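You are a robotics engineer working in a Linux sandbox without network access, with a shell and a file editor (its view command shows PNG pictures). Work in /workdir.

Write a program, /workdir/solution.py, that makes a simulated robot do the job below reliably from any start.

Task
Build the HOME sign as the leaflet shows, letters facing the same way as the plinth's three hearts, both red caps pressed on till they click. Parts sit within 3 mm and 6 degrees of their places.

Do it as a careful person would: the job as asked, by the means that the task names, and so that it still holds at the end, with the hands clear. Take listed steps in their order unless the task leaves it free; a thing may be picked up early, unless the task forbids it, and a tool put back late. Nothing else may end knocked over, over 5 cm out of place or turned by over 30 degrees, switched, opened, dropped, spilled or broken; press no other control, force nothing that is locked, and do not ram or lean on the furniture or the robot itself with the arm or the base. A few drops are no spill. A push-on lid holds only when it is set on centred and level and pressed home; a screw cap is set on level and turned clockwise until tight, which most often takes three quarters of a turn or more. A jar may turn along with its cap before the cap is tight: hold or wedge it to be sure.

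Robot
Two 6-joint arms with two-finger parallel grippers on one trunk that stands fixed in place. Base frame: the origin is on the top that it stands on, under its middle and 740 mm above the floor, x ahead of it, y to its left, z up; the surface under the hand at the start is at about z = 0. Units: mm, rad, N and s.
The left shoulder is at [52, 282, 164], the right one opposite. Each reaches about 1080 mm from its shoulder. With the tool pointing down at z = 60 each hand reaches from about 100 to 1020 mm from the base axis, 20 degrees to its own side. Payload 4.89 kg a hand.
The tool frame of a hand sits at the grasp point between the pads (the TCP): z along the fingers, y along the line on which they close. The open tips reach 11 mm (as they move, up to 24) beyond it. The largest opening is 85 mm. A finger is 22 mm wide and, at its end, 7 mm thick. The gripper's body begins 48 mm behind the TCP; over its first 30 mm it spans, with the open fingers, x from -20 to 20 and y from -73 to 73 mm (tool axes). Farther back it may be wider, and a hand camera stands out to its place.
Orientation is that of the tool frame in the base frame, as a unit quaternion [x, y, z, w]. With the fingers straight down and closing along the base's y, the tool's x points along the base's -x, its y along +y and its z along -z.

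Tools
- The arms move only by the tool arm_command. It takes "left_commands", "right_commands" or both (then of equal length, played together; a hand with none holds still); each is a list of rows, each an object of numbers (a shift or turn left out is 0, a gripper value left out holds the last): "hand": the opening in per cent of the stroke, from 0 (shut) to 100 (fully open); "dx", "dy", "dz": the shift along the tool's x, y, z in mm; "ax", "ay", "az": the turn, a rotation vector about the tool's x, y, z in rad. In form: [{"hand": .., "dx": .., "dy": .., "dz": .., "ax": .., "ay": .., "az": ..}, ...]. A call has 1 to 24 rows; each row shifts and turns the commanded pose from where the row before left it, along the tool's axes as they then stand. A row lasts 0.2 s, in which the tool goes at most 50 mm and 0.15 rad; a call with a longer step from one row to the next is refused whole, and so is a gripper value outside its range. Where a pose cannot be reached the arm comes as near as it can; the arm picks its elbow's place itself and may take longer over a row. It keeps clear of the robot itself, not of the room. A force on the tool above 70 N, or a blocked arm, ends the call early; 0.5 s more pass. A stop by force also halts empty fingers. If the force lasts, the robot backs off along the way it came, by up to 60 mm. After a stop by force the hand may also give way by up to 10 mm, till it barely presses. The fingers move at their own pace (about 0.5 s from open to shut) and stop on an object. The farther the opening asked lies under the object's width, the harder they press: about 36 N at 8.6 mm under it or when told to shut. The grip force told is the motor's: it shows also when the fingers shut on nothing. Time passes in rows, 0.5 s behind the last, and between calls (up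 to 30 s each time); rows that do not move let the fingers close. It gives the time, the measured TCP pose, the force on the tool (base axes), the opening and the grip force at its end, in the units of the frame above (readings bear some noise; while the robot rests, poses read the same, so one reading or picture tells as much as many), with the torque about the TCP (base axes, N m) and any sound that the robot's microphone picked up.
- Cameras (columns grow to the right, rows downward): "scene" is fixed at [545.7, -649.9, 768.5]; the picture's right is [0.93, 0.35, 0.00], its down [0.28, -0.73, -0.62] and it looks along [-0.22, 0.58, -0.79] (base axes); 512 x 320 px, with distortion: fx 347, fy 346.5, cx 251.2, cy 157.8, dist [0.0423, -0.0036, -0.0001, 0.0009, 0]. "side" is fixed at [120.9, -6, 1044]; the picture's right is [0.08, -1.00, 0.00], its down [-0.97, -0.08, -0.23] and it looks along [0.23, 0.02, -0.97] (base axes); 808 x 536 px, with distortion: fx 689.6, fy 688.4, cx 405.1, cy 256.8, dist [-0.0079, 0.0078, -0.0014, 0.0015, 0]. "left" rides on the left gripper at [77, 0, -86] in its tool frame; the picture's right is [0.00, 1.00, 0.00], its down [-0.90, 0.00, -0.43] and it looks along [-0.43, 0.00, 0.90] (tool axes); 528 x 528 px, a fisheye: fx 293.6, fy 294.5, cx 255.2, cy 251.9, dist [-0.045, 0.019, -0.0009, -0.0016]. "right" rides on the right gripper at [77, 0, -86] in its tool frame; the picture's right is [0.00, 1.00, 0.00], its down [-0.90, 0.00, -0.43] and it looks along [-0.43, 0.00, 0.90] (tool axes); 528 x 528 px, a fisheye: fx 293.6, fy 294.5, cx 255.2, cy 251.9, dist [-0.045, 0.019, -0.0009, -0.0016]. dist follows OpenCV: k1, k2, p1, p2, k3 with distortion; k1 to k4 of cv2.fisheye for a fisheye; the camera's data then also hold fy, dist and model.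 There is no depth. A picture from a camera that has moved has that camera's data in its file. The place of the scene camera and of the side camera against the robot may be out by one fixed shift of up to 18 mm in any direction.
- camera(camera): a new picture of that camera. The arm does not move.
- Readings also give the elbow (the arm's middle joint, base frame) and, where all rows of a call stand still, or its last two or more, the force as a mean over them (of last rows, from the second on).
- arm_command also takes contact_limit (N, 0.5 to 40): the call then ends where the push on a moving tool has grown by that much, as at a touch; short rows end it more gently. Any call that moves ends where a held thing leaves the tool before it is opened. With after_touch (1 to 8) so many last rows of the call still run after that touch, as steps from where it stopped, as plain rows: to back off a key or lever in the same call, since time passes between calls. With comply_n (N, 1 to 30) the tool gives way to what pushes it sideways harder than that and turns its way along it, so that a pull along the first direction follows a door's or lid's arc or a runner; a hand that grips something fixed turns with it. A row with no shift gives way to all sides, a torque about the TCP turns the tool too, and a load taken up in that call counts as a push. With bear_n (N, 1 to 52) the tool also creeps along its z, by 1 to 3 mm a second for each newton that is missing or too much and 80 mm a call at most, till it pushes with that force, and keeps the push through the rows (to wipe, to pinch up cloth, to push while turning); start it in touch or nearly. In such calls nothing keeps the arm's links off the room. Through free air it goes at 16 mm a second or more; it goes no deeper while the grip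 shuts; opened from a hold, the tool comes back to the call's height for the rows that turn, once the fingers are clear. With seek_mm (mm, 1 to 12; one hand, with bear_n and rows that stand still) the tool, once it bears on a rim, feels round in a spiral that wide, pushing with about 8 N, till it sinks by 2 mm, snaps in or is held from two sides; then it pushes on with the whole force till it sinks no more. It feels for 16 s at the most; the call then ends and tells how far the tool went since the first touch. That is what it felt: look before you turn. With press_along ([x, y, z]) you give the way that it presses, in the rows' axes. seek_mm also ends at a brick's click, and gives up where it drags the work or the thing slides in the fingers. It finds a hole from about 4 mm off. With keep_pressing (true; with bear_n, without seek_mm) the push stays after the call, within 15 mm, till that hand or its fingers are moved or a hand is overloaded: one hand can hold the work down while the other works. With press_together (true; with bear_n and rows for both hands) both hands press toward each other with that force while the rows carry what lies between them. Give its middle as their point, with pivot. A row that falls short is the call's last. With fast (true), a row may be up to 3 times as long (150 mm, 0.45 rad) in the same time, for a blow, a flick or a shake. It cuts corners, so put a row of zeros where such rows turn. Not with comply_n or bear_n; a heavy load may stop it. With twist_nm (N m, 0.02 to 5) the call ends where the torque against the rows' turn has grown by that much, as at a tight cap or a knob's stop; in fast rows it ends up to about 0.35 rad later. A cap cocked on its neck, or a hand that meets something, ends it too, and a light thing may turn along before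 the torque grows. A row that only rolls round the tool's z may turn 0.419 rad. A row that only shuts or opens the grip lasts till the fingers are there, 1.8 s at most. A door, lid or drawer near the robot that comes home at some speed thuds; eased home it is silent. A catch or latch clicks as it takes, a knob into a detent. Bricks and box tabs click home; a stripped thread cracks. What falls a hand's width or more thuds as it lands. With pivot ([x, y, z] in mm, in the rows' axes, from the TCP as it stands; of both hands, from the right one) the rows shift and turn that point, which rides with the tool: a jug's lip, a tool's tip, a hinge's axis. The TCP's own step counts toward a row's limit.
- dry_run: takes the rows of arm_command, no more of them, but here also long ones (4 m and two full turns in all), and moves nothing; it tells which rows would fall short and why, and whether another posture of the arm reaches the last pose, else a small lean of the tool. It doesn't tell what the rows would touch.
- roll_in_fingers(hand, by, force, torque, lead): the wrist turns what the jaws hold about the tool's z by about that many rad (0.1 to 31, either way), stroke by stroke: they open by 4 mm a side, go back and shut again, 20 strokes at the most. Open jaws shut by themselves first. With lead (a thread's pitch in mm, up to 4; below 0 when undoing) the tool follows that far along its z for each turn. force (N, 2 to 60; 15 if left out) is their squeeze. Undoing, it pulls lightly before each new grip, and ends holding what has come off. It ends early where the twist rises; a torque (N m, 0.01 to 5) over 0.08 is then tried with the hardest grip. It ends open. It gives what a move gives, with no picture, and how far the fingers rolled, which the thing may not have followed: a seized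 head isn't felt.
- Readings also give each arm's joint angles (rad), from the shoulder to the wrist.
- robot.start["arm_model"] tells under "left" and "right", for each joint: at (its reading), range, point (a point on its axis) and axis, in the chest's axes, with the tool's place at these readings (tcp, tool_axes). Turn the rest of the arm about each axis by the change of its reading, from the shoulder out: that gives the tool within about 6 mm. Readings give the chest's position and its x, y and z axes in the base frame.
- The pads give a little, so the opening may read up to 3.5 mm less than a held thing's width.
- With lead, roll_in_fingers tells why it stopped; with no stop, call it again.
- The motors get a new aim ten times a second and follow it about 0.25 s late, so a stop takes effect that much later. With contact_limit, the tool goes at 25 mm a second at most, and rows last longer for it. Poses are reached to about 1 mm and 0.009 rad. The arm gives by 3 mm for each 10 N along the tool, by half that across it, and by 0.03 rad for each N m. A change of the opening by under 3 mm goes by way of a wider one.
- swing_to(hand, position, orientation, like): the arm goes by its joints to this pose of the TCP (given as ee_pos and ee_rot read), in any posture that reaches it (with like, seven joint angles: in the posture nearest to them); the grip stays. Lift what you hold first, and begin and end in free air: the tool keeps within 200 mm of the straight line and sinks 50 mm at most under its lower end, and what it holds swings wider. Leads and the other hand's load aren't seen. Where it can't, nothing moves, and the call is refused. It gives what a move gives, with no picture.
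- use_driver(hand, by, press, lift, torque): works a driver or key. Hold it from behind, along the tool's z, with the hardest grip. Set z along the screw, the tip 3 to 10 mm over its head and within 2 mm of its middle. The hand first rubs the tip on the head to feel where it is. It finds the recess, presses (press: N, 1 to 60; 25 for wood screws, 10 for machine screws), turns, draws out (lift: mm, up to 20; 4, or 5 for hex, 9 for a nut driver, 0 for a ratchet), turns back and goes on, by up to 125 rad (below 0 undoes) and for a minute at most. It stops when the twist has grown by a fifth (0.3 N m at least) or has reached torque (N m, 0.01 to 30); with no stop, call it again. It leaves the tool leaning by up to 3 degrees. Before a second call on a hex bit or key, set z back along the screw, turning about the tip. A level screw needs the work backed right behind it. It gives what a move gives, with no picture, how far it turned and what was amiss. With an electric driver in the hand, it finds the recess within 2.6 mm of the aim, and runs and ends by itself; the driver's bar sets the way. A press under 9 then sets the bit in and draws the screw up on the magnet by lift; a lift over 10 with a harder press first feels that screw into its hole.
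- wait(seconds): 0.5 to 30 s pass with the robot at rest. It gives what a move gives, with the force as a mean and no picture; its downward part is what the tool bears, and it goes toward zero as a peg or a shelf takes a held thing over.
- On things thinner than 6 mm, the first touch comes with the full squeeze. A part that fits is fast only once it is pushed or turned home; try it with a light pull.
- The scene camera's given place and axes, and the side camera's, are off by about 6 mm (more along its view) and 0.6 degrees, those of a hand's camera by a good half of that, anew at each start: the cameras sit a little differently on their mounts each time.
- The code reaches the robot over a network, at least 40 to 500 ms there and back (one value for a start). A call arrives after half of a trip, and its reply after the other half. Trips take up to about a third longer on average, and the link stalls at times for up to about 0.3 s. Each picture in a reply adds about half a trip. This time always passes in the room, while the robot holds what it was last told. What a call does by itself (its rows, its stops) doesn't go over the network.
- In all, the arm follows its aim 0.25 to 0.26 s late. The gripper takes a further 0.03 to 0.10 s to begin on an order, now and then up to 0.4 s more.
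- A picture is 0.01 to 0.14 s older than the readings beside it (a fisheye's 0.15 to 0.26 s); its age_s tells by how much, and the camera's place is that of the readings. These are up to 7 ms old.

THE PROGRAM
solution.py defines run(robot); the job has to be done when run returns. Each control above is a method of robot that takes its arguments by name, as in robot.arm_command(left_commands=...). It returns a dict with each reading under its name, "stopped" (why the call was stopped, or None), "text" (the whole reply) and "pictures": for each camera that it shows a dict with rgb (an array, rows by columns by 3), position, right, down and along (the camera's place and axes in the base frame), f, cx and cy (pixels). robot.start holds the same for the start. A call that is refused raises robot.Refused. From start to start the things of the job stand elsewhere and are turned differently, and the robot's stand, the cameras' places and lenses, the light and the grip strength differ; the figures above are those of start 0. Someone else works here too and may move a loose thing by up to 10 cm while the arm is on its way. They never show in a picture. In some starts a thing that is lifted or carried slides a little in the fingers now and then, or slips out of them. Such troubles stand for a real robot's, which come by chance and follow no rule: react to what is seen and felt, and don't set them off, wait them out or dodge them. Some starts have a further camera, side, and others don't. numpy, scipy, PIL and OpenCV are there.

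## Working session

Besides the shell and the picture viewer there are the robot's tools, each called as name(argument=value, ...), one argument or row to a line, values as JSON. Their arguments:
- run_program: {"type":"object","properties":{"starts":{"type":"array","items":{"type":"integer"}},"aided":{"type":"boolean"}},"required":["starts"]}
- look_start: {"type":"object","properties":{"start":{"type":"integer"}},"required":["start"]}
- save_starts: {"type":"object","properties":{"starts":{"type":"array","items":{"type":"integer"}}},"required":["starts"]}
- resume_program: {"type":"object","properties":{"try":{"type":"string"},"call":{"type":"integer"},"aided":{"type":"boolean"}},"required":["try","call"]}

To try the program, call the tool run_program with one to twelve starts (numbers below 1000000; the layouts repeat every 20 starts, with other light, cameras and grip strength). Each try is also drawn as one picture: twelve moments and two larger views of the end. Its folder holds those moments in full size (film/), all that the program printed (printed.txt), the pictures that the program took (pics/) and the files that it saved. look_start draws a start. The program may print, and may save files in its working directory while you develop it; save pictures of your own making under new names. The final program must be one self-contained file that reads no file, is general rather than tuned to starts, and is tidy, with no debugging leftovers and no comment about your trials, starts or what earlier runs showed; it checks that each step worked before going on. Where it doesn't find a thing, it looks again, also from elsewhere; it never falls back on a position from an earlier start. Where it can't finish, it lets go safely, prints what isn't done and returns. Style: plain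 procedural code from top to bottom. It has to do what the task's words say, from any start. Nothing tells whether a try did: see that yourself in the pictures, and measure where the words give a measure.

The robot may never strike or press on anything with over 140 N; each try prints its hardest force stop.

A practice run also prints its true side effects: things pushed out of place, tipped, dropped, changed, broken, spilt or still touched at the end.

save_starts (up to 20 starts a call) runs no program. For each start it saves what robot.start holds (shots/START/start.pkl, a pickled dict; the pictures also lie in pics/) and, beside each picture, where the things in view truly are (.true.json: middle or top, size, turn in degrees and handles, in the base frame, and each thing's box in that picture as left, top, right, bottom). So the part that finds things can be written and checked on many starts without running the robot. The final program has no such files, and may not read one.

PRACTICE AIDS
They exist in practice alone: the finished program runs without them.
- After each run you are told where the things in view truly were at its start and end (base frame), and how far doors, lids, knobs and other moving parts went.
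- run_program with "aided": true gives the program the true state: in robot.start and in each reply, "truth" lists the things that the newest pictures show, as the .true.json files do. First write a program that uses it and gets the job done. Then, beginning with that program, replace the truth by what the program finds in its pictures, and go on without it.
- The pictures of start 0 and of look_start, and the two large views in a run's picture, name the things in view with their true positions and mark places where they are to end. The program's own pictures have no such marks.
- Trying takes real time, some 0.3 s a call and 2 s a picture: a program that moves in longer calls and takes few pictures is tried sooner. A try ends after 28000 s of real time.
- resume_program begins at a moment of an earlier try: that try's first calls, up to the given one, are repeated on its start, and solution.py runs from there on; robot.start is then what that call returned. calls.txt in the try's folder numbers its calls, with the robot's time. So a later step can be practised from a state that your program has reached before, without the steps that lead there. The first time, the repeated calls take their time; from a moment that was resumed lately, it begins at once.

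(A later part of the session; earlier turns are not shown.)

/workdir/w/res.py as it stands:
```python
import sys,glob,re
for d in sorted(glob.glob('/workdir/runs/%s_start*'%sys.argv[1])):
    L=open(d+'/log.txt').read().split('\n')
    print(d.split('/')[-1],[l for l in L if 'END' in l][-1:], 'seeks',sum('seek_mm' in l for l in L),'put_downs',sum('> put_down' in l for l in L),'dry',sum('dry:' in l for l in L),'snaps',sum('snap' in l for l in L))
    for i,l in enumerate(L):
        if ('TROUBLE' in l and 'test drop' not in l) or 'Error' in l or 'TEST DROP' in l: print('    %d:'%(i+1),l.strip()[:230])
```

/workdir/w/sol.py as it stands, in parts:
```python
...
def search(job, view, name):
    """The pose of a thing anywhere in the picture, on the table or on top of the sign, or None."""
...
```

```bash
cd /workdir; python3 w/res.py 023; awk '/> fetch  first cap/{f=1} f' runs/023_start187/log.txt | grep -v -E "square_up|sits|picture|settle" | cut -c1-230 | head -90; grep -n "tray" runs/023_start187/log.txt | cut -c1-160
```

```text
023_start181 ['END calls 444 pictures 64 real 472 s robot t 679.2'] seeks 0 put_downs 0 dry 0 snaps 2
023_start187 ['END calls 658 pictures 107 real 744 s robot t 1150.8'] seeks 0 put_downs 1 dry 1 snaps 2
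    92: !! TROUBLE the left hand did not arrive: stopped in row 9 (left hand): the held thing left the tool; the commanded pose is now the measured one
    273: !! TROUBLE the right hand did not arrive: stopped in row 4 (right hand): the held thing left the tool; the commanded pose is now the measured one
    308: !! TROUBLE the right hand did not arrive: stopped in row 4 (right hand): the held thing left the tool; the commanded pose is now the measured one
    340: !! TROUBLE the right hand did not arrive: stopped in row 4 (right hand): the held thing left the tool; the commanded pose is now the measured one
    368: !! TROUBLE the fingers met something on their way to the first cap
> fetch  first cap  @365
  > study  first cap  @365
    > park  right  @365
   studied first cap T(208.6 -355.6 15.3|y-142.9 t0.1) err [ 0.59 -0.63  0.35] yaw -12.9 (true tilt 0) [0.83, 0.93]
  > park  left  @383
     cmd right 1 {} stop:  pos [ 345.8 -149.4  299.2] F [0.  0.4 0.1] w 30.2 t 700.6
  > pick  first cap plan(right T(220.4 -354.1 34.5|y-172.9 t32.0) w22 gap4 grip[ 0.   -0.   22.53]) {'chances': 4} @391
       cmd right 7 {'contact_limit': 6} stop:  pos [ 220.6 -352.8   34.4] F [ 0.1 -0.6 -0.4] w 30.2 t 711.7
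       cmd right 1 {} stop:  pos [ 221.4 -353.5   35.9] F [-0.2  0.6  4.2] w 19.9 t 714.1
       cmd right 9 {} stop: stopped in row 4 (right hand): the held thing left the tool pos [ 220.2 -354.3   57.6] F [ 0.2  1.1 -0.8] w 0.0 t 715.5
    !! TROUBLE the right hand did not arrive: stopped in row 4 (right hand): the held thing left the tool; the commanded pose is now the measured one
> recover   @399
     cmd right 1 {} stop:  pos [ 220. -354.  190.] F [-0.2  0.   0.5] w 85.0 t 722.6
    stock: first cap new T(206.2 -355.9 12.6|y11.4 t0.0) err [ 0.23 -0.89 -2.45] yaw 135.4 (true tilt 0)
> fetch  first cap  @420
  > study  first cap  @420
    > park  right  @420
   studied first cap T(205.8 -355.6 15.5|y-155.7 t0.0) err [-0.18 -0.62  0.47] yaw -31.7 (true tilt 0) [0.99, 0.86]
  > park  left  @444
     cmd right 1 {} stop:  pos [ 345.8 -149.9  298.9] F [0.2 0.2 0.1] w 28.0 t 812.8
  > pick  first cap plan(right T(217.6 -353.7 34.6|y-170.7 t32.0) w22 gap3 grip[-0.    0.   22.54]) {'chances': 4} @452
       cmd right 7 {'contact_limit': 6} stop:  pos [ 217.9 -353.6   34.8] F [-0.5 -0.1 -0.6] w 28.0 t 823.9
       cmd right 1 {} stop:  pos [ 219.2 -353.    35.7] F [ 2.8 -0.5  2.5] w 20.3 t 828.6
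       cmd right 9 {} stop: stopped in row 4 (right hand): the held thing left the tool pos [ 218.  -353.6   61.6] F [-0.1  0.3 -0.1] w 0.3 t 830.2
    !! TROUBLE the right hand did not arrive: stopped in row 4 (right hand): the held thing left the tool; the commanded pose is now the measured one
> recover   @462
     cmd right 1 {} stop:  pos [ 217.4 -353.1  189.1] F [ 0.6 -0.1 -0.6] w 85.1 t 837.2
    stock: first cap new T(204.5 -356.5 12.7|y-0.7 t0.0) err [ 0.52 -0.49 -2.34] yaw 123.3 (true tilt 0)
> fetch  first cap  @483
  > study  first cap  @483
    > park  right  @483
   studied first cap T(203.7 -356.1 15.3|y-116.8 t0.0) err [-0.25 -0.13  0.31] yaw 7.2 (true tilt 0) [0.86, 0.97]
  > park  left  @495
     cmd right 1 {} stop:  pos [ 348.1 -151.6  299.6] F [ 0.4 -0.4 -0.4] w 27.9 t 901.5
  > pick  first cap plan(right T(218.2 -355.3 32.6|y-176.8 t40.0) w22 gap3 grip[ 0.    0.   22.53]) {'chances': 0} @503
       cmd right 7 {'contact_limit': 6} stop:  pos [ 218.1 -354.6   32.6] F [-0.2  0.1 -0.1] w 27.9 t 911.5
       cmd right 1 {} stop:  pos [ 220.3 -355.2   34. ] F [3.5 0.8 4.4] w 20.0 t 915.4
       cmd right 9 {} stop: stopped in row 4 (right hand): the held thing left the tool pos [ 218.6 -355.8   55.6] F [-0.4 -0.6  0.6] w 0.0 t 916.8
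    !! TROUBLE the right hand did not arrive: stopped in row 4 (right hand): the held thing left the tool; the commanded pose is now the measured one
> recover   @511
     cmd right 1 {} stop:  pos [ 218.7 -355.4  189.2] F [-0.3  0.2  0.5] w 85.1 t 923.9
    stock: first cap new T(200.1 -356.8 12.4|y-10.5 t0.0) err [ 0.1   0.16 -2.63] yaw 113.5 (true tilt 0)
> fetch  first cap  @532
  > study  first cap  @532
    > park  right  @532
   studied first cap T(199.6 -356.6 15.2|y44.0 t0.0) err [-0.44  0.39  0.18] yaw 168.0 (true tilt 0) [0.89, 0.94]
     cmd left 1 {} stop:  pos [ 261.1 -365.7   60.5] F [ 0.4 -0.5 -0.9] w 29.6 t 974.5
  > pick  first cap plan(left T(199.8 -344.7 34.3|y-91.0 t32.0) w22 gap4 grip[ 0.    0.   22.54]) {'chances': 4} @548
       cmd left 6 {'contact_limit': 6} stop: stopped in row 6 (left hand): TOUCH pos [ 199.4 -341.5   41.4] F [-1.1 -0.2 -0.4] w 29.6 t 986.3
    !! TROUBLE the fingers met something on their way to the first cap
> recover   @553
     cmd left 1 {} stop:  pos [ 199.3 -340.8   41.4] F [ 0.2 -0.7 -0.2] w 33.7 t 989.7
     cmd left 1 {} stop:  pos [ 198.9 -341.1  190.2] F [ 0.5 -0.5  0. ] w 85.1 t 994.5
    stock: second tray from T(352.6 -385.4 8.0|y91.1 t0.0) T(344.0 -384.2 8.0|y91.6 t0.0) 
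> fetch  first cap  @559
  > study  first cap  @559
   studied first cap T(200.5 -356.3 15.4|y155.4 t0.0) err [-0.53 -0.27  0.39] yaw -80.6 (true tilt 0) [0.98, 0.89]
     cmd left 1 {} stop:  pos [ 233.6 -307.8   61.6] F [ 0.6  0.  -0.3] w 30.7 t 1019.1
  > pick  first cap plan(left T(209.6 -355.4 36.0|y5.4 t24.0) w22 gap4 grip[ 0.    0.   22.53]) {'chances': 4} @573
       cmd left 7 {'contact_limit': 6} stop:  pos [ 210.2 -354.8   35.5] F [-0.1  0.   0.9] w 30.7 t 1033.0
       cmd left 1 {} stop:  pos [ 210.2 -356.3   38. ] F [ 0.  -0.2  4. ] w 20.0 t 1035.4
> insert  T(292.1 -94.5 101.2|y153.3 t0.0)  @581
  > line_up  T(-78.0 -0.0 82.3|y165.0 t0.0)  @581
     grip [ 0.44  0.21 24.76] tilt(y) -24.1 {'shown': 0.54, 'edges': 0.89, 'colour': 0.94, 'hole': 0.0} plinth T(368.5 -110.3 18.9|y-11.7 t0.0) {'shown': 0.21, 'edges': 0.49, 'colour': 1.0, 'hole': 0.0}
     grip [ 0.02  0.36 24.57] tilt(y) -24.1 {'shown': 0.5, 'edges': 0.94, 'colour': 0.98, 'hole': 0.0} plinth T(368.6 -110.9 18.9|y-11.7 t0.0) {'shown': 0.15, 'edges': 0.86, 'colour': 1.0, 'hole': 0.0}
   height over 12.68
     cmd left 4 {'contact_limit': 8} stop: stopped in row 4 (left hand): TOUCH pos [302.  -94.  124.3] F [-1.3  0.3  0.1] w 19.5 t 1055.6 heard: snap
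   height over 0.68
   height over 0.68
  > let_go   @594
       cmd left 1 {} stop:  pos [302.  -93.9 124.2] F [ 0.7 -0.1 -0.8] w 31.0 t 1056.8
       cmd left 1 {} stop:  pos [314.6 -93.6 152.3] F [ 0.4 -0.5  0.4] w 85.1 t 1060.2
> fetch  second cap  @597
  > study  second cap  @597
   studied second cap T(225.0 -309.1 15.3|y136.0 t0.1) err [-0.04 -0.08  0.33] yaw -136.0 (true tilt 0) [0.99, 1.0]
     cmd left 1 {} stop:  pos [ 224.3 -294.8   57.9] F [ 0.6 -0.4  0.3] w 37.2 t 1077.6
  > pick  second cap plan(left T(225.0 -309.1 31.6|y91.0 t0.1) w22 gap8 grip[ 0.   -0.   16.24]) {'chances': 4} @609
       cmd left 7 {'contact_limit': 6} stop:  pos [ 225.8 -309.3   31.8] F [ 0.5  0.9 -0.1] w 37.2 t 1088.1
       cmd left 1 {} stop:  pos [ 225.3 -309.1   32.2] F [-0.2  0.4 -0.1] w 21.3 t 1091.7
> insert  T(444.9 -126.9 101.2|y138.3 t0.0)  @619
  > line_up  T(78.0 0.0 82.3|y150.0 t0.0)  @619
     grip [-1.45  0.27 15.99] tilt(y) 0.2 {'shown': 0.52, 'edges': 0.95, 'colour': 0.92, 'hole': 0.0} plinth T(368.5 -111.1 18.9|y-11.7 t0.0) {'shown': 0.43, 'edges': 0.55, 'colour': 1.0, 'hole': 0.0}
     grip [-0.93  0.22 16.06] tilt(y) -0.1 {'shown': 0.52, 'edges': 0.93, 'colour': 0.96, 'hole': 0.0} plinth T(368.2 -111.8 18.9|y-11.8 t0.0) {'shown': 0.41, 'edges': 0.57, 'colour': 0.89, 'hole': 0.0}
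   height over 12.38
     cmd left 4 {'contact_limit': 8} stop: stopped in row 4 (left hand): TOUCH pos [ 444.1 -126.6  116.3] F [-1.  -0.8  1. ] w 20.8 t 1111.8
   height over -0.92
   height over -0.92
     cmd left 8 {'bear_n': 11} stop:  pos [ 444.2 -126.7  114.1] F [ 0.5  1.3 10.7] w 20.8 t 1114.2 heard: snap
  > let_go   @633
       cmd left 1 {} stop:  pos [ 444.2 -126.6  113.9] F [1.3 0.2 0. ] w 31.1 t 1116.2
4:    stock: first tray new T(342.6 224.4 8.0|y99.1 t0.0) 
7:    stock: second tray new T(344.3 -386.0 8.0|y91.1 t0.0) 
28:  stock: second tray from T(344.3 -386.0 8.0|y91.1 t0.0) T(351.9 -386.5 8.0|y91.1 t0.0) 
373:    stock: second tray from T(352.6 -385.4 8.0|y91.1 t0.0) T(344.0 -384.2 8.0|y91.6 t0.0) 
```

```bash
cd /workdir; cat > w/t28.py <<'EOF'
import glob,re,collections
R=collections.defaultdict(list)
for f in sorted(glob.glob('/workdir/runs/0[12]*/log.txt')):
    L=open(f).read().split('\n'); tilt=None
    for i,l in enumerate(L):
        m=re.search(r'studied .*true tilt (\d+)',l)
        if m: tilt=int(m[1])
        m=re.search(r'> pick  (.*?) plan\((\w+) T\(.*?t([\d.]+)\) w(\d+) gap(\d) grip\[(.*?)\]',l)
        if not m: continue
        g=[float(x) for x in m[6].split()]; kind=m[1].split()[-1]; out='ok'; w=None
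        for k in L[i+1:i+14]:
            if k.startswith('>') and 'recover' not in k: break
            if 'TROUBLE' in k and 'test' not in k:
                r=re.search(r'row (\d+).*left the tool',k); out='drop@'+r[1] if r else k.split('TROUBLE')[1][5:22]; break
            q=re.search(r'cmd \w+ 1 \{\}.* w ([\d.]+)',k)
            if q and w is None: w=q[1]
        R[kind,round(g[2],0),abs(round(g[0])),(tilt or 0)>30].append((f.split('/')[-2][:3]+'/'+f.split('start')[1][:-8],float(m[3]),w,out))
for k in sorted(R):
    v=R[k]; bad=[x for x in v if x[3]!='ok']
    print(k,len(v),'bad',len(bad),collections.Counter(x[3] for x in bad).most_common(), '' if len(v)>14 else [(round(x[1]),x[2],x[3][:6]) for x in v])
EOF
python3 w/t28.py
```

```text
('block', 15.0, 0, False) 320 bad 23 [('drop@9', 10), ('M block has moved', 7), ('drop@8', 5), ('drop@7', 1)] 
('block', 15.0, 0, True) 81 bad 4 [('drop@9', 3), ('drop@8', 1)] 
('block', 15.0, 9, True) 1 bad 0 [] [(16, '44.0', 'ok')]
('block', 21.0, 0, False) 3 bad 0 [] [(32, '43.9', 'ok'), (32, '43.8', 'ok'), (32, '44.1', 'ok')]
('block', 21.0, 0, True) 6 bad 0 [] [(32, '43.9', 'ok'), (0, '43.9', 'ok'), (16, '43.9', 'ok'), (32, '44.1', 'ok'), (32, '43.7', 'ok'), (32, '44.2', 'ok')]
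('block', 27.0, 0, True) 5 bad 0 [] [(32, '43.9', 'ok'), (16, '43.8', 'ok'), (16, '43.8', 'ok'), (24, '44.0', 'ok'), (16, '44.3', 'ok')]
('block', 33.0, 0, False) 1 bad 0 [] [(0, '43.8', 'ok')]
('block', 33.0, 0, True) 3 bad 2 [('fingers did not g', 2)] [(42, '48.1', 'finger'), (50, '48.5', 'finger'), (40, '43.9', 'ok')]
('block', 33.0, 9, True) 1 bad 1 [('fingers did not g', 1)] [(49, '47.1', 'finger')]
('cap', 16.0, 0, False) 104 bad 2 [('fingers met somet', 1), ('right hand does n', 1)] 
('cap', 16.0, 0, True) 1 bad 0 [] [(0, '21.7', 'ok')]
('cap', 16.0, 4, False) 1 bad 0 [] [(0, '22.1', 'ok')]
('cap', 19.0, 0, False) 4 bad 0 [] [(16, '20.9', 'ok'), (16, '21.2', 'ok'), (8, '21.0', 'ok'), (16, '21.6', 'ok')]
('cap', 19.0, 0, True) 3 bad 0 [] [(24, '21.6', 'ok'), (8, '21.6', 'ok'), (16, '22.0', 'ok')]
('cap', 21.0, 0, False) 4 bad 0 [] [(16, '21.9', 'ok'), (32, '21.3', 'ok'), (16, '21.7', 'ok'), (24, '22.2', 'ok')]
('cap', 21.0, 0, True) 12 bad 1 [('drop@3', 1)] [(32, '22.1', 'ok'), (32, '21.6', 'ok'), (32, '21.9', 'ok'), (18, '21.1', 'ok'), (32, '20.8', 'ok'), (32, '21.9', 'ok'), (24, '22.0', 'ok'), (32, '22.3', 'ok'), (32, '21.9', 'ok'), (32, '22.3', 'ok'), (32, '21.8', 'ok'), (32, '18.7', 'drop@3')]
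('cap', 23.0, 0, False) 8 bad 4 [('drop@4', 3), ('fingers met somet', 1)] [(24, '20.5', 'ok'), (24, '22.0', 'ok'), (24, '19.9', 'ok'), (32, '19.9', 'drop@4'), (32, '20.3', 'drop@4'), (40, '20.0', 'drop@4'), (32, None, 'finger'), (24, '20.0', 'ok')]
('cap', 24.0, 0, False) 1 bad 0 [] [(24, '20.1', 'ok')]
('cap', 24.0, 0, True) 1 bad 0 [] [(25, '21.2', 'ok')]
('cap', 25.0, 4, True) 2 bad 2 [('fingers did not g', 1), ('second cap has mo', 1)] [(26, '10.5', 'finger'), (25, None, 'second')]
('cap', 26.0, 3, True) 1 bad 1 [('fingers did not g', 1)] [(40, '0.7', 'finger')]
('rail', 20.0, 0, False) 51 bad 5 [('rail has moved', 3), ('drop@8', 1), ('fingers met somet', 1)] 
('rail', 20.0, 0, True) 1 bad 0 [] [(0, '25.7', 'ok')]
('rail', 20.0, 15, False) 4 bad 0 [] [(0, '25.8', 'ok'), (0, '26.2', 'ok'), (0, '25.8', 'ok'), (0, '26.3', 'ok')]
('rail', 20.0, 30, False) 4 bad 2 [('rail has moved', 2)] [(1, '26.1', 'ok'), (3, None, 'rail h'), (3, None, 'rail h'), (1, '25.9', 'ok')]
('rail', 20.0, 30, True) 2 bad 1 [('fingers met somet', 1)] [(0, None, 'finger'), (0, '26.1', 'ok')]
('rail', 20.0, 48, False) 4 bad 0 [] [(0, '26.0', 'ok'), (1, '26.0', 'ok'), (1, '25.9', 'ok'), (1, '26.0', 'ok')]
('rail', 20.0, 48, True) 2 bad 2 [('fingers met somet', 2)] [(0, None, 'finger'), (0, None, 'finger')]
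('rail', 22.0, 0, False) 11 bad 8 [('rail has moved', 8)] [(5, '26.0', 'ok'), (6, None, 'rail h'), (2, None, 'rail h'), (0, None, 'rail h'), (6, None, 'rail h'), (0, None, 'rail h'), (3, None, 'rail h'), (5, None, 'rail h'), (3, None, 'rail h'), (0, '26.1', 'ok'), (4, '26.3', 'ok')]
('rail', 22.0, 0, True) 1 bad 0 [] [(0, '12.0', 'ok')]
('rail', 24.0, 0, False) 3 bad 1 [('rail has moved', 1)] [(3, None, 'rail h'), (1, '26.0', 'ok'), (1, '26.2', 'ok')]
```

```bash
cd /workdir; ls; ls w; diff -rq w/src w/src_022; wc -l w/src/*
```

```text
pics
runs
shots
solution.py
start0
w
__pycache__
a.png
b.png
bench_make.py
build.py
collect.py
common.py
crops.py
dev.py
drops.py
e.py
ed.py
endv.py
final_020.py
final_022.py
front.py
lint.py
meas.py
mv.py
o1.txt
o2.txt
probe.py
res.py
side0.png
side1.png
side2.png
side3.png
side4.png
skew.py
sol.py
src
src_012
src_013
src_016
src_018
src_020
src_022
t1.py
t10.py
t11.py
t12.py
t13.py
t14.py
t15.py
t16.py
t17.py
t18.py
t19.py
t2.py
t20.py
t21.py
t22.py
t23.py
t24.py
t25.py
t26.py
t27.py
t28.py
t3.py
t4.py
t5.py
t6.py
t7.py
t8.py
t9.py
tracing.py
wrong.py
   62 w/src/p0_head.py
  150 w/src/p1_motion.py
  213 w/src/p2_shapes.py
  106 w/src/p3_view.py
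  309 w/src/p4_find.py
  310 w/src/p5_plan.py
  394 w/src/p6_skills.py
  162 w/src/p7_run.py
 1706 total
```

```bash
cd /workdir; python3 w/build.py final; cmp solution.py w/final_022.py && echo same; cat w/src/p0_head.py w/src/p5_plan.py
```

```text
1707 lines
same
"""Builds the HOME sign: four letter blocks onto the plinth's dowels, then the rail, then two caps.

Everything is measured with the hand cameras. Poses are 4x4 matrices in the base frame; mm and rad.
A thing's own frame has z up along its hole; the letter, and the plinth's hearts, face its -y.
"""
import functools
import itertools
from types import SimpleNamespace

import cv2
import numpy as np
from scipy.spatial.transform import Rotation

HANDS = ("left", "right")
SIDE = {"left": 1.0, "right": -1.0}
X, Y, Z = np.eye(3)


class Trouble(Exception):
    """A step did not work out; the job looks at the table again and has another go."""


# ---------------------------------------------------------------- poses

def pose(p=(0, 0, 0), turn=np.eye(3)):
    """A pose from a position and a rotation vector or matrix."""
    T = np.eye(4)
    turn = np.asarray(turn, float)
    T[:3, :3] = turn if turn.ndim == 2 else cv2.Rodrigues(turn.reshape(3, 1))[0]
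    T[:3, 3] = p
    return T


def inverse(T):
    return pose(-T[:3, :3].T @ T[:3, 3], T[:3, :3].T)


def apply(T, points):
    return np.asarray(points, float) @ T[:3, :3].T + T[:3, 3]


def shifted(T, by):
    return pose(T[:3, 3] + by, T[:3, :3])


def rotation_vector(R):
    return Rotation.from_matrix(R).as_rotvec()


def apart(A, B):
    """Distance and angle between two poses."""
    return np.linalg.norm(A[:3, 3] - B[:3, 3]), np.linalg.norm(rotation_vector(A[:3, :3].T @ B[:3, :3]))


def unit(v):
    return v / np.maximum(np.linalg.norm(v, axis=-1, keepdims=True), 1e-9)


def pointing_down(p, yaw=0.0, lean=0.0):
    """A tool pose with the fingers down, leaned about their closing line; at yaw 0 the camera is on the near side."""
    return pose(p, yaw * Z) @ pose(turn=(np.pi + lean) * Y)



# ---------------------------------------------------------------- finding ways

CARRY_HEIGHT = 134.0   # clears the sign, even with a load that has slid down in the fingers
LOOKOUTS = [(345, 150, 300, 0), (370, 400, 280, 0), (300, 0, 230, 1.57), (300, 0, 230, -1.57), (400, 560, 230, 0),
            (300, 200, 230, 3.0), (420, 380, 200, 1.57), (420, 380, 200, -1.57), (180, 130, 200, 0), (560, 420, 230, 0)]


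def obstacles(job, but=None):
    """Boxes of the table, of what lies beyond the work area, and of all known things but the held and the named one."""
    low, high = work_area(job)
    boxes = [box(pose(), (-2000, -2000, -100), (2000, 2000, 0)), box(pose(), (-2000, -2000, 0), (2000, low[1], 2000)),
             box(pose(), (-2000, high[1], 0), (2000, 2000, 2000))]
    return boxes + [b for name, T in places(job).items() if name not in (job.held, but) for b in solids(name, T)]


def load_solids(job, hand, T):
    return solids(job.held, T @ job.grip) if job.held and hand == job.hand else []


def room(job, hand, T, width, around, load=()):
    """The least room that fingers, hand, load and arm leave round them with the tool at T; very low if out of reach."""
    q = joints(job.arm, hand, T, 0.03)
    if q is None:
        return -1000.0
    boxes = hand_solids(T, width) + list(load)
    fingers = gaps(boxes, around + ROBOT_BODY).min(1)
    fingers[7:10] -= 3
    return min(fingers.min(), gaps(arm_solids(job.arm, hand, q), around).min() - 3)


def routes(job, hand, A, B, width):
    """Chains of poses from A to B, up, across and down, that keep clear of all known things."""
    around = obstacles(job)

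    def clear(poses, margin):
        return all(room(job, hand, T, width, around, load_solids(job, hand, T)) > margin for T in poses)

    def raised(T, height):
        underside = extent(finger_solids(T, width) + load_solids(job, hand, T))[0][2]
        return shifted(T, max(0, height - underside) * Z)

    if not clear([B, shifted(B, 20 * Z)], 1):
        return
    for margin, rise, straight in itertools.product((7, 2), (0, 50, 120, 200), (True, False)):
        over_a, over_b = raised(A, CARRY_HEIGHT + rise), raised(B, CARRY_HEIGHT + rise)
        across = [over_a] + sweep(job.arm, hand, over_a, over_b, straight)
        if clear([between(over_b, B, s) for s in (0, 0.3, 0.6)], 1) and clear(eased(across, 45)[3:-1], margin):
            yield across + [B]


def way_to(job, hand, target, onward=()):
    """A safe way for the hand to a pose, from which the arm can also go on to the onward poses; or None."""
    use_hand(job, hand)
    start = tool_pose(job, hand)
    for poses in itertools.islice(routes(job, hand, start, target, opening(job, hand)), 4):
        verdict = rehearse(job, hand, eased([start, *poses, *onward], 45))
        if "short" not in verdict:
            return poses
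        if "no clear posture" in verdict:
            break
    return None


def try_going(job, hand, target, onward=()):
    poses = way_to(job, hand, target, onward)
    if poses:
        follow(job, hand, poses)
    return bool(poses)


def go(job, hand, target):
    """Takes the hand to a pose, if need be by way of a place in free air."""
    stops = (stop for stop in lookouts(hand) if any(routes(job, hand, stop, target, opening(job, hand))))
    for detours_left in (2, 1, 0):
        if try_going(job, hand, target):
            return
        if not (detours_left and any(try_going(job, hand, stop) for stop in stops)):
            raise Trouble(f"the {hand} hand has no free way to {target[:3, 3].round()}")


def lookouts(hand):
    return [pointing_down((x, y * SIDE[hand], z), yaw * SIDE[hand]) for x, y, z, yaw in LOOKOUTS]


def ready_pose(hand):
    return lookouts(hand)[0]


def park(job, hand):
    target = parking_pose(job.arm, hand)
    if apart(tool_pose(job, hand), target)[0] > 20:
        go(job, hand, ready_pose(hand))
        follow(job, hand, [target])


def use_hand(job, hand):
    """Makes this the working hand; the other one gets out of its way."""
    if hand != job.hand:
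        if job.hand:
            park(job, job.hand)
        job.hand = hand
        follow(job, hand, [ready_pose(hand)])


def awkwardness(job, hand, point):
    """Grows as a point lies nearer to the arm's base, or farther from it, than is easy."""
    radius = np.linalg.norm((point * (1, SIDE[hand], 1) - job.arm.base)[:2])
    return max(0, 330 - radius) / 200 + max(0, radius - 600) / 400


def reach_cost(job, hand, point):
    """Favours the hand that is at work already, and places in the middle of its range."""
    return 0.15 * (hand != job.hand) + awkwardness(job, hand, point)


def viewpoints(job, name, hands, earlier, aside, marks=None):
    """Hands and poses from which a thing shows well, best first: from other sides than in the earlier views.

    The camera should look past the thing by about the angle aside, and see its outline or else the given marks.
    """
    T, kind = places(job)[name], kind_of(name)
    distance, slant = {"plinth": (250, 0.62), "rail": (215, 0.4), "block": (185, 0.68), "cap": (160, 0.6)}[kind]
    seen_from = [(unit((v.given[:3, 3] - T[:3, 3]) * (1, 1, 0)), v.given[:3, 0]) for v in earlier]
    options = []
    for hand, azimuth, twist, lean, far in itertools.product(
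            hands, np.arange(16) * np.pi / 8, (0, -0.7, 0.7, -1.1, 1.1), (0, 0.25, -0.3), (1, 1.3, 1.8)):
        side = np.array([-np.cos(azimuth), -np.sin(azimuth), 0])
        tool = pointing_down((0, 0, 0), azimuth + twist, lean)
        eye = T[:3, 3] + far * distance * (np.sin(slant) * side + np.cos(slant) * Z)
        tool[:3, 3] = eye - apply(tool, CAMERA_MOUNT[:3, 3])
        novelty = min([np.linalg.norm(side - s) + np.linalg.norm(tool[:3, 1] - y) for s, y in seen_from], default=0)
        turn = np.linalg.norm(tool[:3, 1] - tool_pose(job, hand)[:3, 1])
        cost = (1.5 if aside else 0.6) * abs(twist - aside) + abs(lean) + far - 0.5 * min(novelty, 3.3) + 0.1 * turn
        if novelty > 0.5 or not earlier:
            options.append((cost + 2 * reach_cost(job, hand, T[:3, 3]), hand, tool))
    options.sort(key=lambda option: option[0])
    around, fallback = obstacles(job), []
    enough = 0.99 if marks is not None else 0.85 * 0.91 ** (len(job.seated) * (name == "plinth"))
    for _, hand, tool in options:
        width = opening(job, hand)
        if room(job, hand, tool, width, around, load_solids(job, hand, tool)) > 15:
            view = SimpleNamespace(**{**vars(job.views[hand]), "given": tool @ CAMERA_MOUNT,
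                                      "fingers": finger_solids(tool, width) + load_solids(job, hand, tool)})
            points = outline(kind, apply(inverse(T), view.given[:3, 3]))[0] if marks is None else marks
            shown = visible(job, view, apply(T, points), name, 3).mean()
            if shown > enough:
                yield hand, tool
            else:
                fallback.append((shown, hand, tool))
    yield from (option[1:] for option in sorted(fallback, key=lambda option: -option[0]))


# ---------------------------------------------------------------- choosing a grip

DEPTHS = {"block": (7, 1, -5, -11), "rail": (4.2, 2.5, 0.5), "cap": (8.3, 6, 4, 2)}   # of the tips, past the middle
SLIDES = {"block": (0, -9, 9), "rail": (0, -15, 15, -30, 30, -48, 48, -70, 70, -92, 92), "cap": (0, -4, 4)}   # sideways
SLIDE_COST = {"block": 0.09, "rail": 0.017, "cap": 0.2}   # for each mm
GAPS = ((8, 4), (5, 3), (4, 1.5), (3, 0))   # between a finger and the thing, and to spare beside the finger
ASLANT = {"block": 0.42, "rail": 1.2}   # tangent of a tilt from which the thing settles flat
CAP_TILTS = (0.46, 0.64, 1.55)   # at which a cap may be let go: to settle upright, or at least on its side
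MOST_LEAN = 1.0
AXES = np.array([X, -X, Y, -Y, Z, -Z])


def turns_to_make(name, T):
    """Which of a thing's own directions should point up when it is put down, the best first.

    One that has fallen over is put down aslant, so that it settles on a better face; failing that, as it lies.
    """
    up = T[2, :3]
    resting = AXES[np.argmax(AXES @ up)]
    if resting[2] > 0 or resting[2] < 0 and name == "rail":
        return [resting]
    if name in CAPS:
        sides = [unit(up * (1, 1, 0))] if up[2] > -0.97 else AXES[:4]
        tilts = [tilt for tilt in CAP_TILTS if tilt < np.arccos(up[2]) - 0.15]
        return [np.cos(tilt) * Z + np.sin(tilt) * side for tilt in tilts for side in sides] + [up]
    better = AXES[:4] if resting[2] < 0 else AXES[4:] if name == "rail" else [Z]
    return [unit(axis + ASLANT[kind_of(name)] * resting) for axis in better] + [resting]


def closing_lines(name, T):
    """The lines, in its own frame, along which a thing can be gripped, and what speaks against each."""
    if name not in CAPS:
        return [(line, 0) for line in (AXES[2:] if name == "rail" else AXES)]
    ring = circle(np.arange(24) * np.pi / 12)
    skew = ring @ T[:3, :3] if T[2, 2] < 0.7 else []   # a fallen cap can at least be moved by its dome and rim
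    return [(line, 0) for line in (*ring, Z, -Z)] + [(line, 1) for line in skew]


def leaves_room(job, hand, tool, width, gap, spare, around):
    """Whether the hand can come down round a thing, with so much to spare, and shut."""
    around, wide = [(T, half + (spare, spare, 0)) for T, half in around], width + 2 * gap
    stages = ((tool, wide), (tool, width), (tool @ pose(-45 * Z), wide))
    return all(room(job, hand, T, w, around) > 1 for T, w in stages)


def grip_styles(job, name, T, up, most):
    """The hands, closing lines and leans for a thing at T, with their costs.

    The hand leans by at most so much once the thing's direction up points up.
    """
    kind = kind_of(name)
    shape = CAP_SURFACE if kind == "cap" else AXES * HALF[kind]
    leans = np.radians([0, *(s * a for a in (8, 16, 24, 32, 40, 48) for s in (-1, 1))][:9 if kind == "rail" else None])
    for hand, (line, cost), lean in itertools.product(HANDS, closing_lines(name, T), leans):
        across, width = T[:3, :3] @ line, np.ptp(shape @ line)
        down = unit(across * across[2] - Z)
        middle = T[:3, 3] + ((shape @ line).max() - width / 2) * across
        square = pose(middle, np.column_stack([np.cross(across, down), across, down]))
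        fingers = np.cos(lean) * down + np.sin(lean) * square[:3, 0]
        final_lean = np.arccos(np.clip(-fingers @ T[:3, :3] @ up, -1, 1))
        if abs(across[2]) > 0.6 or final_lean > most:
            continue
        cost += reach_cost(job, hand, middle - 200 * fingers) + 1.5 * max(abs(lean), final_lean) + abs(across[2])
        cost += 0.04 * np.linalg.norm(across - tool_pose(job, hand)[:3, 1])
        rolls = [0] + [roll * np.sign(across[2]) for roll in (0.12, 0.24) if roll < abs(across[2]) + 0.03]
        for roll, slide in itertools.product(rolls, SLIDES[kind]):
            yield SimpleNamespace(cost=cost + abs(roll) + SLIDE_COST[kind] * abs(slide), hand=hand, square=square,
                                  width=width, lean=lean, roll=roll, slide=slide)


def grip_options(job, name, T, up, most):
    """The grips on a thing at T for which there is room, best first."""
    kind, around, styles = kind_of(name), obstacles(job, name), list(grip_styles(job, name, T, up, most))

    @functools.cache
    def plan(index, rank, tightness):
        style, depth, (gap, spare) = styles[index], DEPTHS[kind][rank], GAPS[tightness]
        along, aside = (style.slide, 0) if kind == "rail" else (0, style.slide)
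        centred = style.square @ pose(along * X)
        offset = pose(turn=style.lean * Y) @ pose((aside, 0, depth - finger_reach(style.width)))
        tool = centred @ pose(turn=style.roll * X) @ offset
        if not leaves_room(job, style.hand, tool, style.width, gap, spare, around):
            return None
        return SimpleNamespace(hand=style.hand, tool=tool, grip=inverse(centred @ offset) @ T, width=style.width,
                               gap=gap, depth=depth, up=up)

    variants = itertools.product(range(len(styles)), range(len(DEPTHS[kind])), range(len(GAPS)))
    for index, rank, tightness in sorted(variants, key=lambda v: styles[v[0]].cost + 0.25 * v[1] + 0.2 * v[2]):
        if plan(index, -1, -1) and plan(index, rank, tightness):   # the shallowest, tightest variant rules out most
            yield plan(index, rank, tightness)


def can_set_down(job, hand, goal, grip, width, around):
    """Whether the hand has room to bring a thing, held so, down to the goal and to let go."""
    tool = goal @ inverse(grip)
    stages = ((tool, width), (tool, width + 8), (tool @ pose(-30 * Z), width + 8), (shifted(tool, 75 * Z), width))
    return -tool[2, 2] > np.cos(MOST_LEAN + 0.1) and all(room(job, hand, T, w, around) > 0.8 for T, w in stages)


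def free_seats(job, name):
    taken = [T[:3, 3] for T in job.seated.values()]
    return [T for T in seats(name) if not any(np.allclose(T[:3, 3], spot, atol=8) for spot in taken)]


def usable_seats(job, hand, name, grip, width, tool):
    """The seats on the plinth for which the hand has room with this grip, those with the least turning first."""
    around, plinth = obstacles(job, name), job.things["plinth"]
    for seat in sorted(free_seats(job, name), key=lambda seat: apart(plinth @ seat @ inverse(grip), tool)[1]):
        if can_set_down(job, hand, plinth @ seat, grip, width, around):
            yield plinth @ seat


def first_reachable(job, hand, goals, grip):
    """The first of some goals for a thing, held so, to which the arm has a way; or None.

    A loaded hand that finds none goes to the free space on its own side, and tries from there.
    """
    goals = list(itertools.islice(goals, 4))
    for _ in range(2):
        for goal in goals:
            tool = goal @ inverse(grip)
            if way_to(job, hand, shifted(tool, 95 * Z), [tool]):
                return goal
        if not (goals and job.held and try_going(job, hand, ready_pose(hand))):
            break
    return None


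def free_spots(job, hand, name, T, up):
    """Poses within a hand's easy reach and with room all round, the nearest first.

    In each, a thing that is now at T stands with its direction up pointing up.
    """
    around, turned = obstacles(job, name) + ROBOT_BODY, Rotation.align_vectors([Z], [up])[0].as_matrix()
    low, high = extent(solids(name, pose(turn=turned)))
    grid = np.array(list(itertools.product(range(200, 600, 40), range(-560, 561, 40), (0, TRAY_FLOOR))))
    cells = [cell for cell in grid if awkwardness(job, hand, cell) < 0.3 and np.linalg.norm((cell - T[:3, 3])[:2]) > 30]
    cells.sort(key=lambda cell: np.linalg.norm(cell - T[:3, 3] * (1, 1, 0)))
    for cell, yaw in itertools.product(cells, np.arange(8) * np.pi / 4):
        frame = pose(cell - low[2] * Z, yaw * Z)
        if gaps([box(frame, low + (-28, -28, 1), high + (28, 28, 0))], around).min() > 0:
            yield frame @ pose(turn=turned)


def good_spots(job, hand, name, T, up):
    """Some free spots from which the thing can also be taken on."""
    spots = free_spots(job, hand, name, T, up)
    if name not in CAPS and np.abs(up).max() == 1 and up[2] <= 0:
        spots = (spot for spot in spots if any(grip_options(job, name, spot, turns_to_make(name, spot)[0], MOST_LEAN)))
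    return list(itertools.islice(spots, 64))


def usable_spots(job, hand, name, grip, width, spots):
    """The spots at which the hand has room to put the thing down."""
    around = obstacles(job, name)
    return (spot for spot in spots if can_set_down(job, hand, spot, grip, width, around))
```

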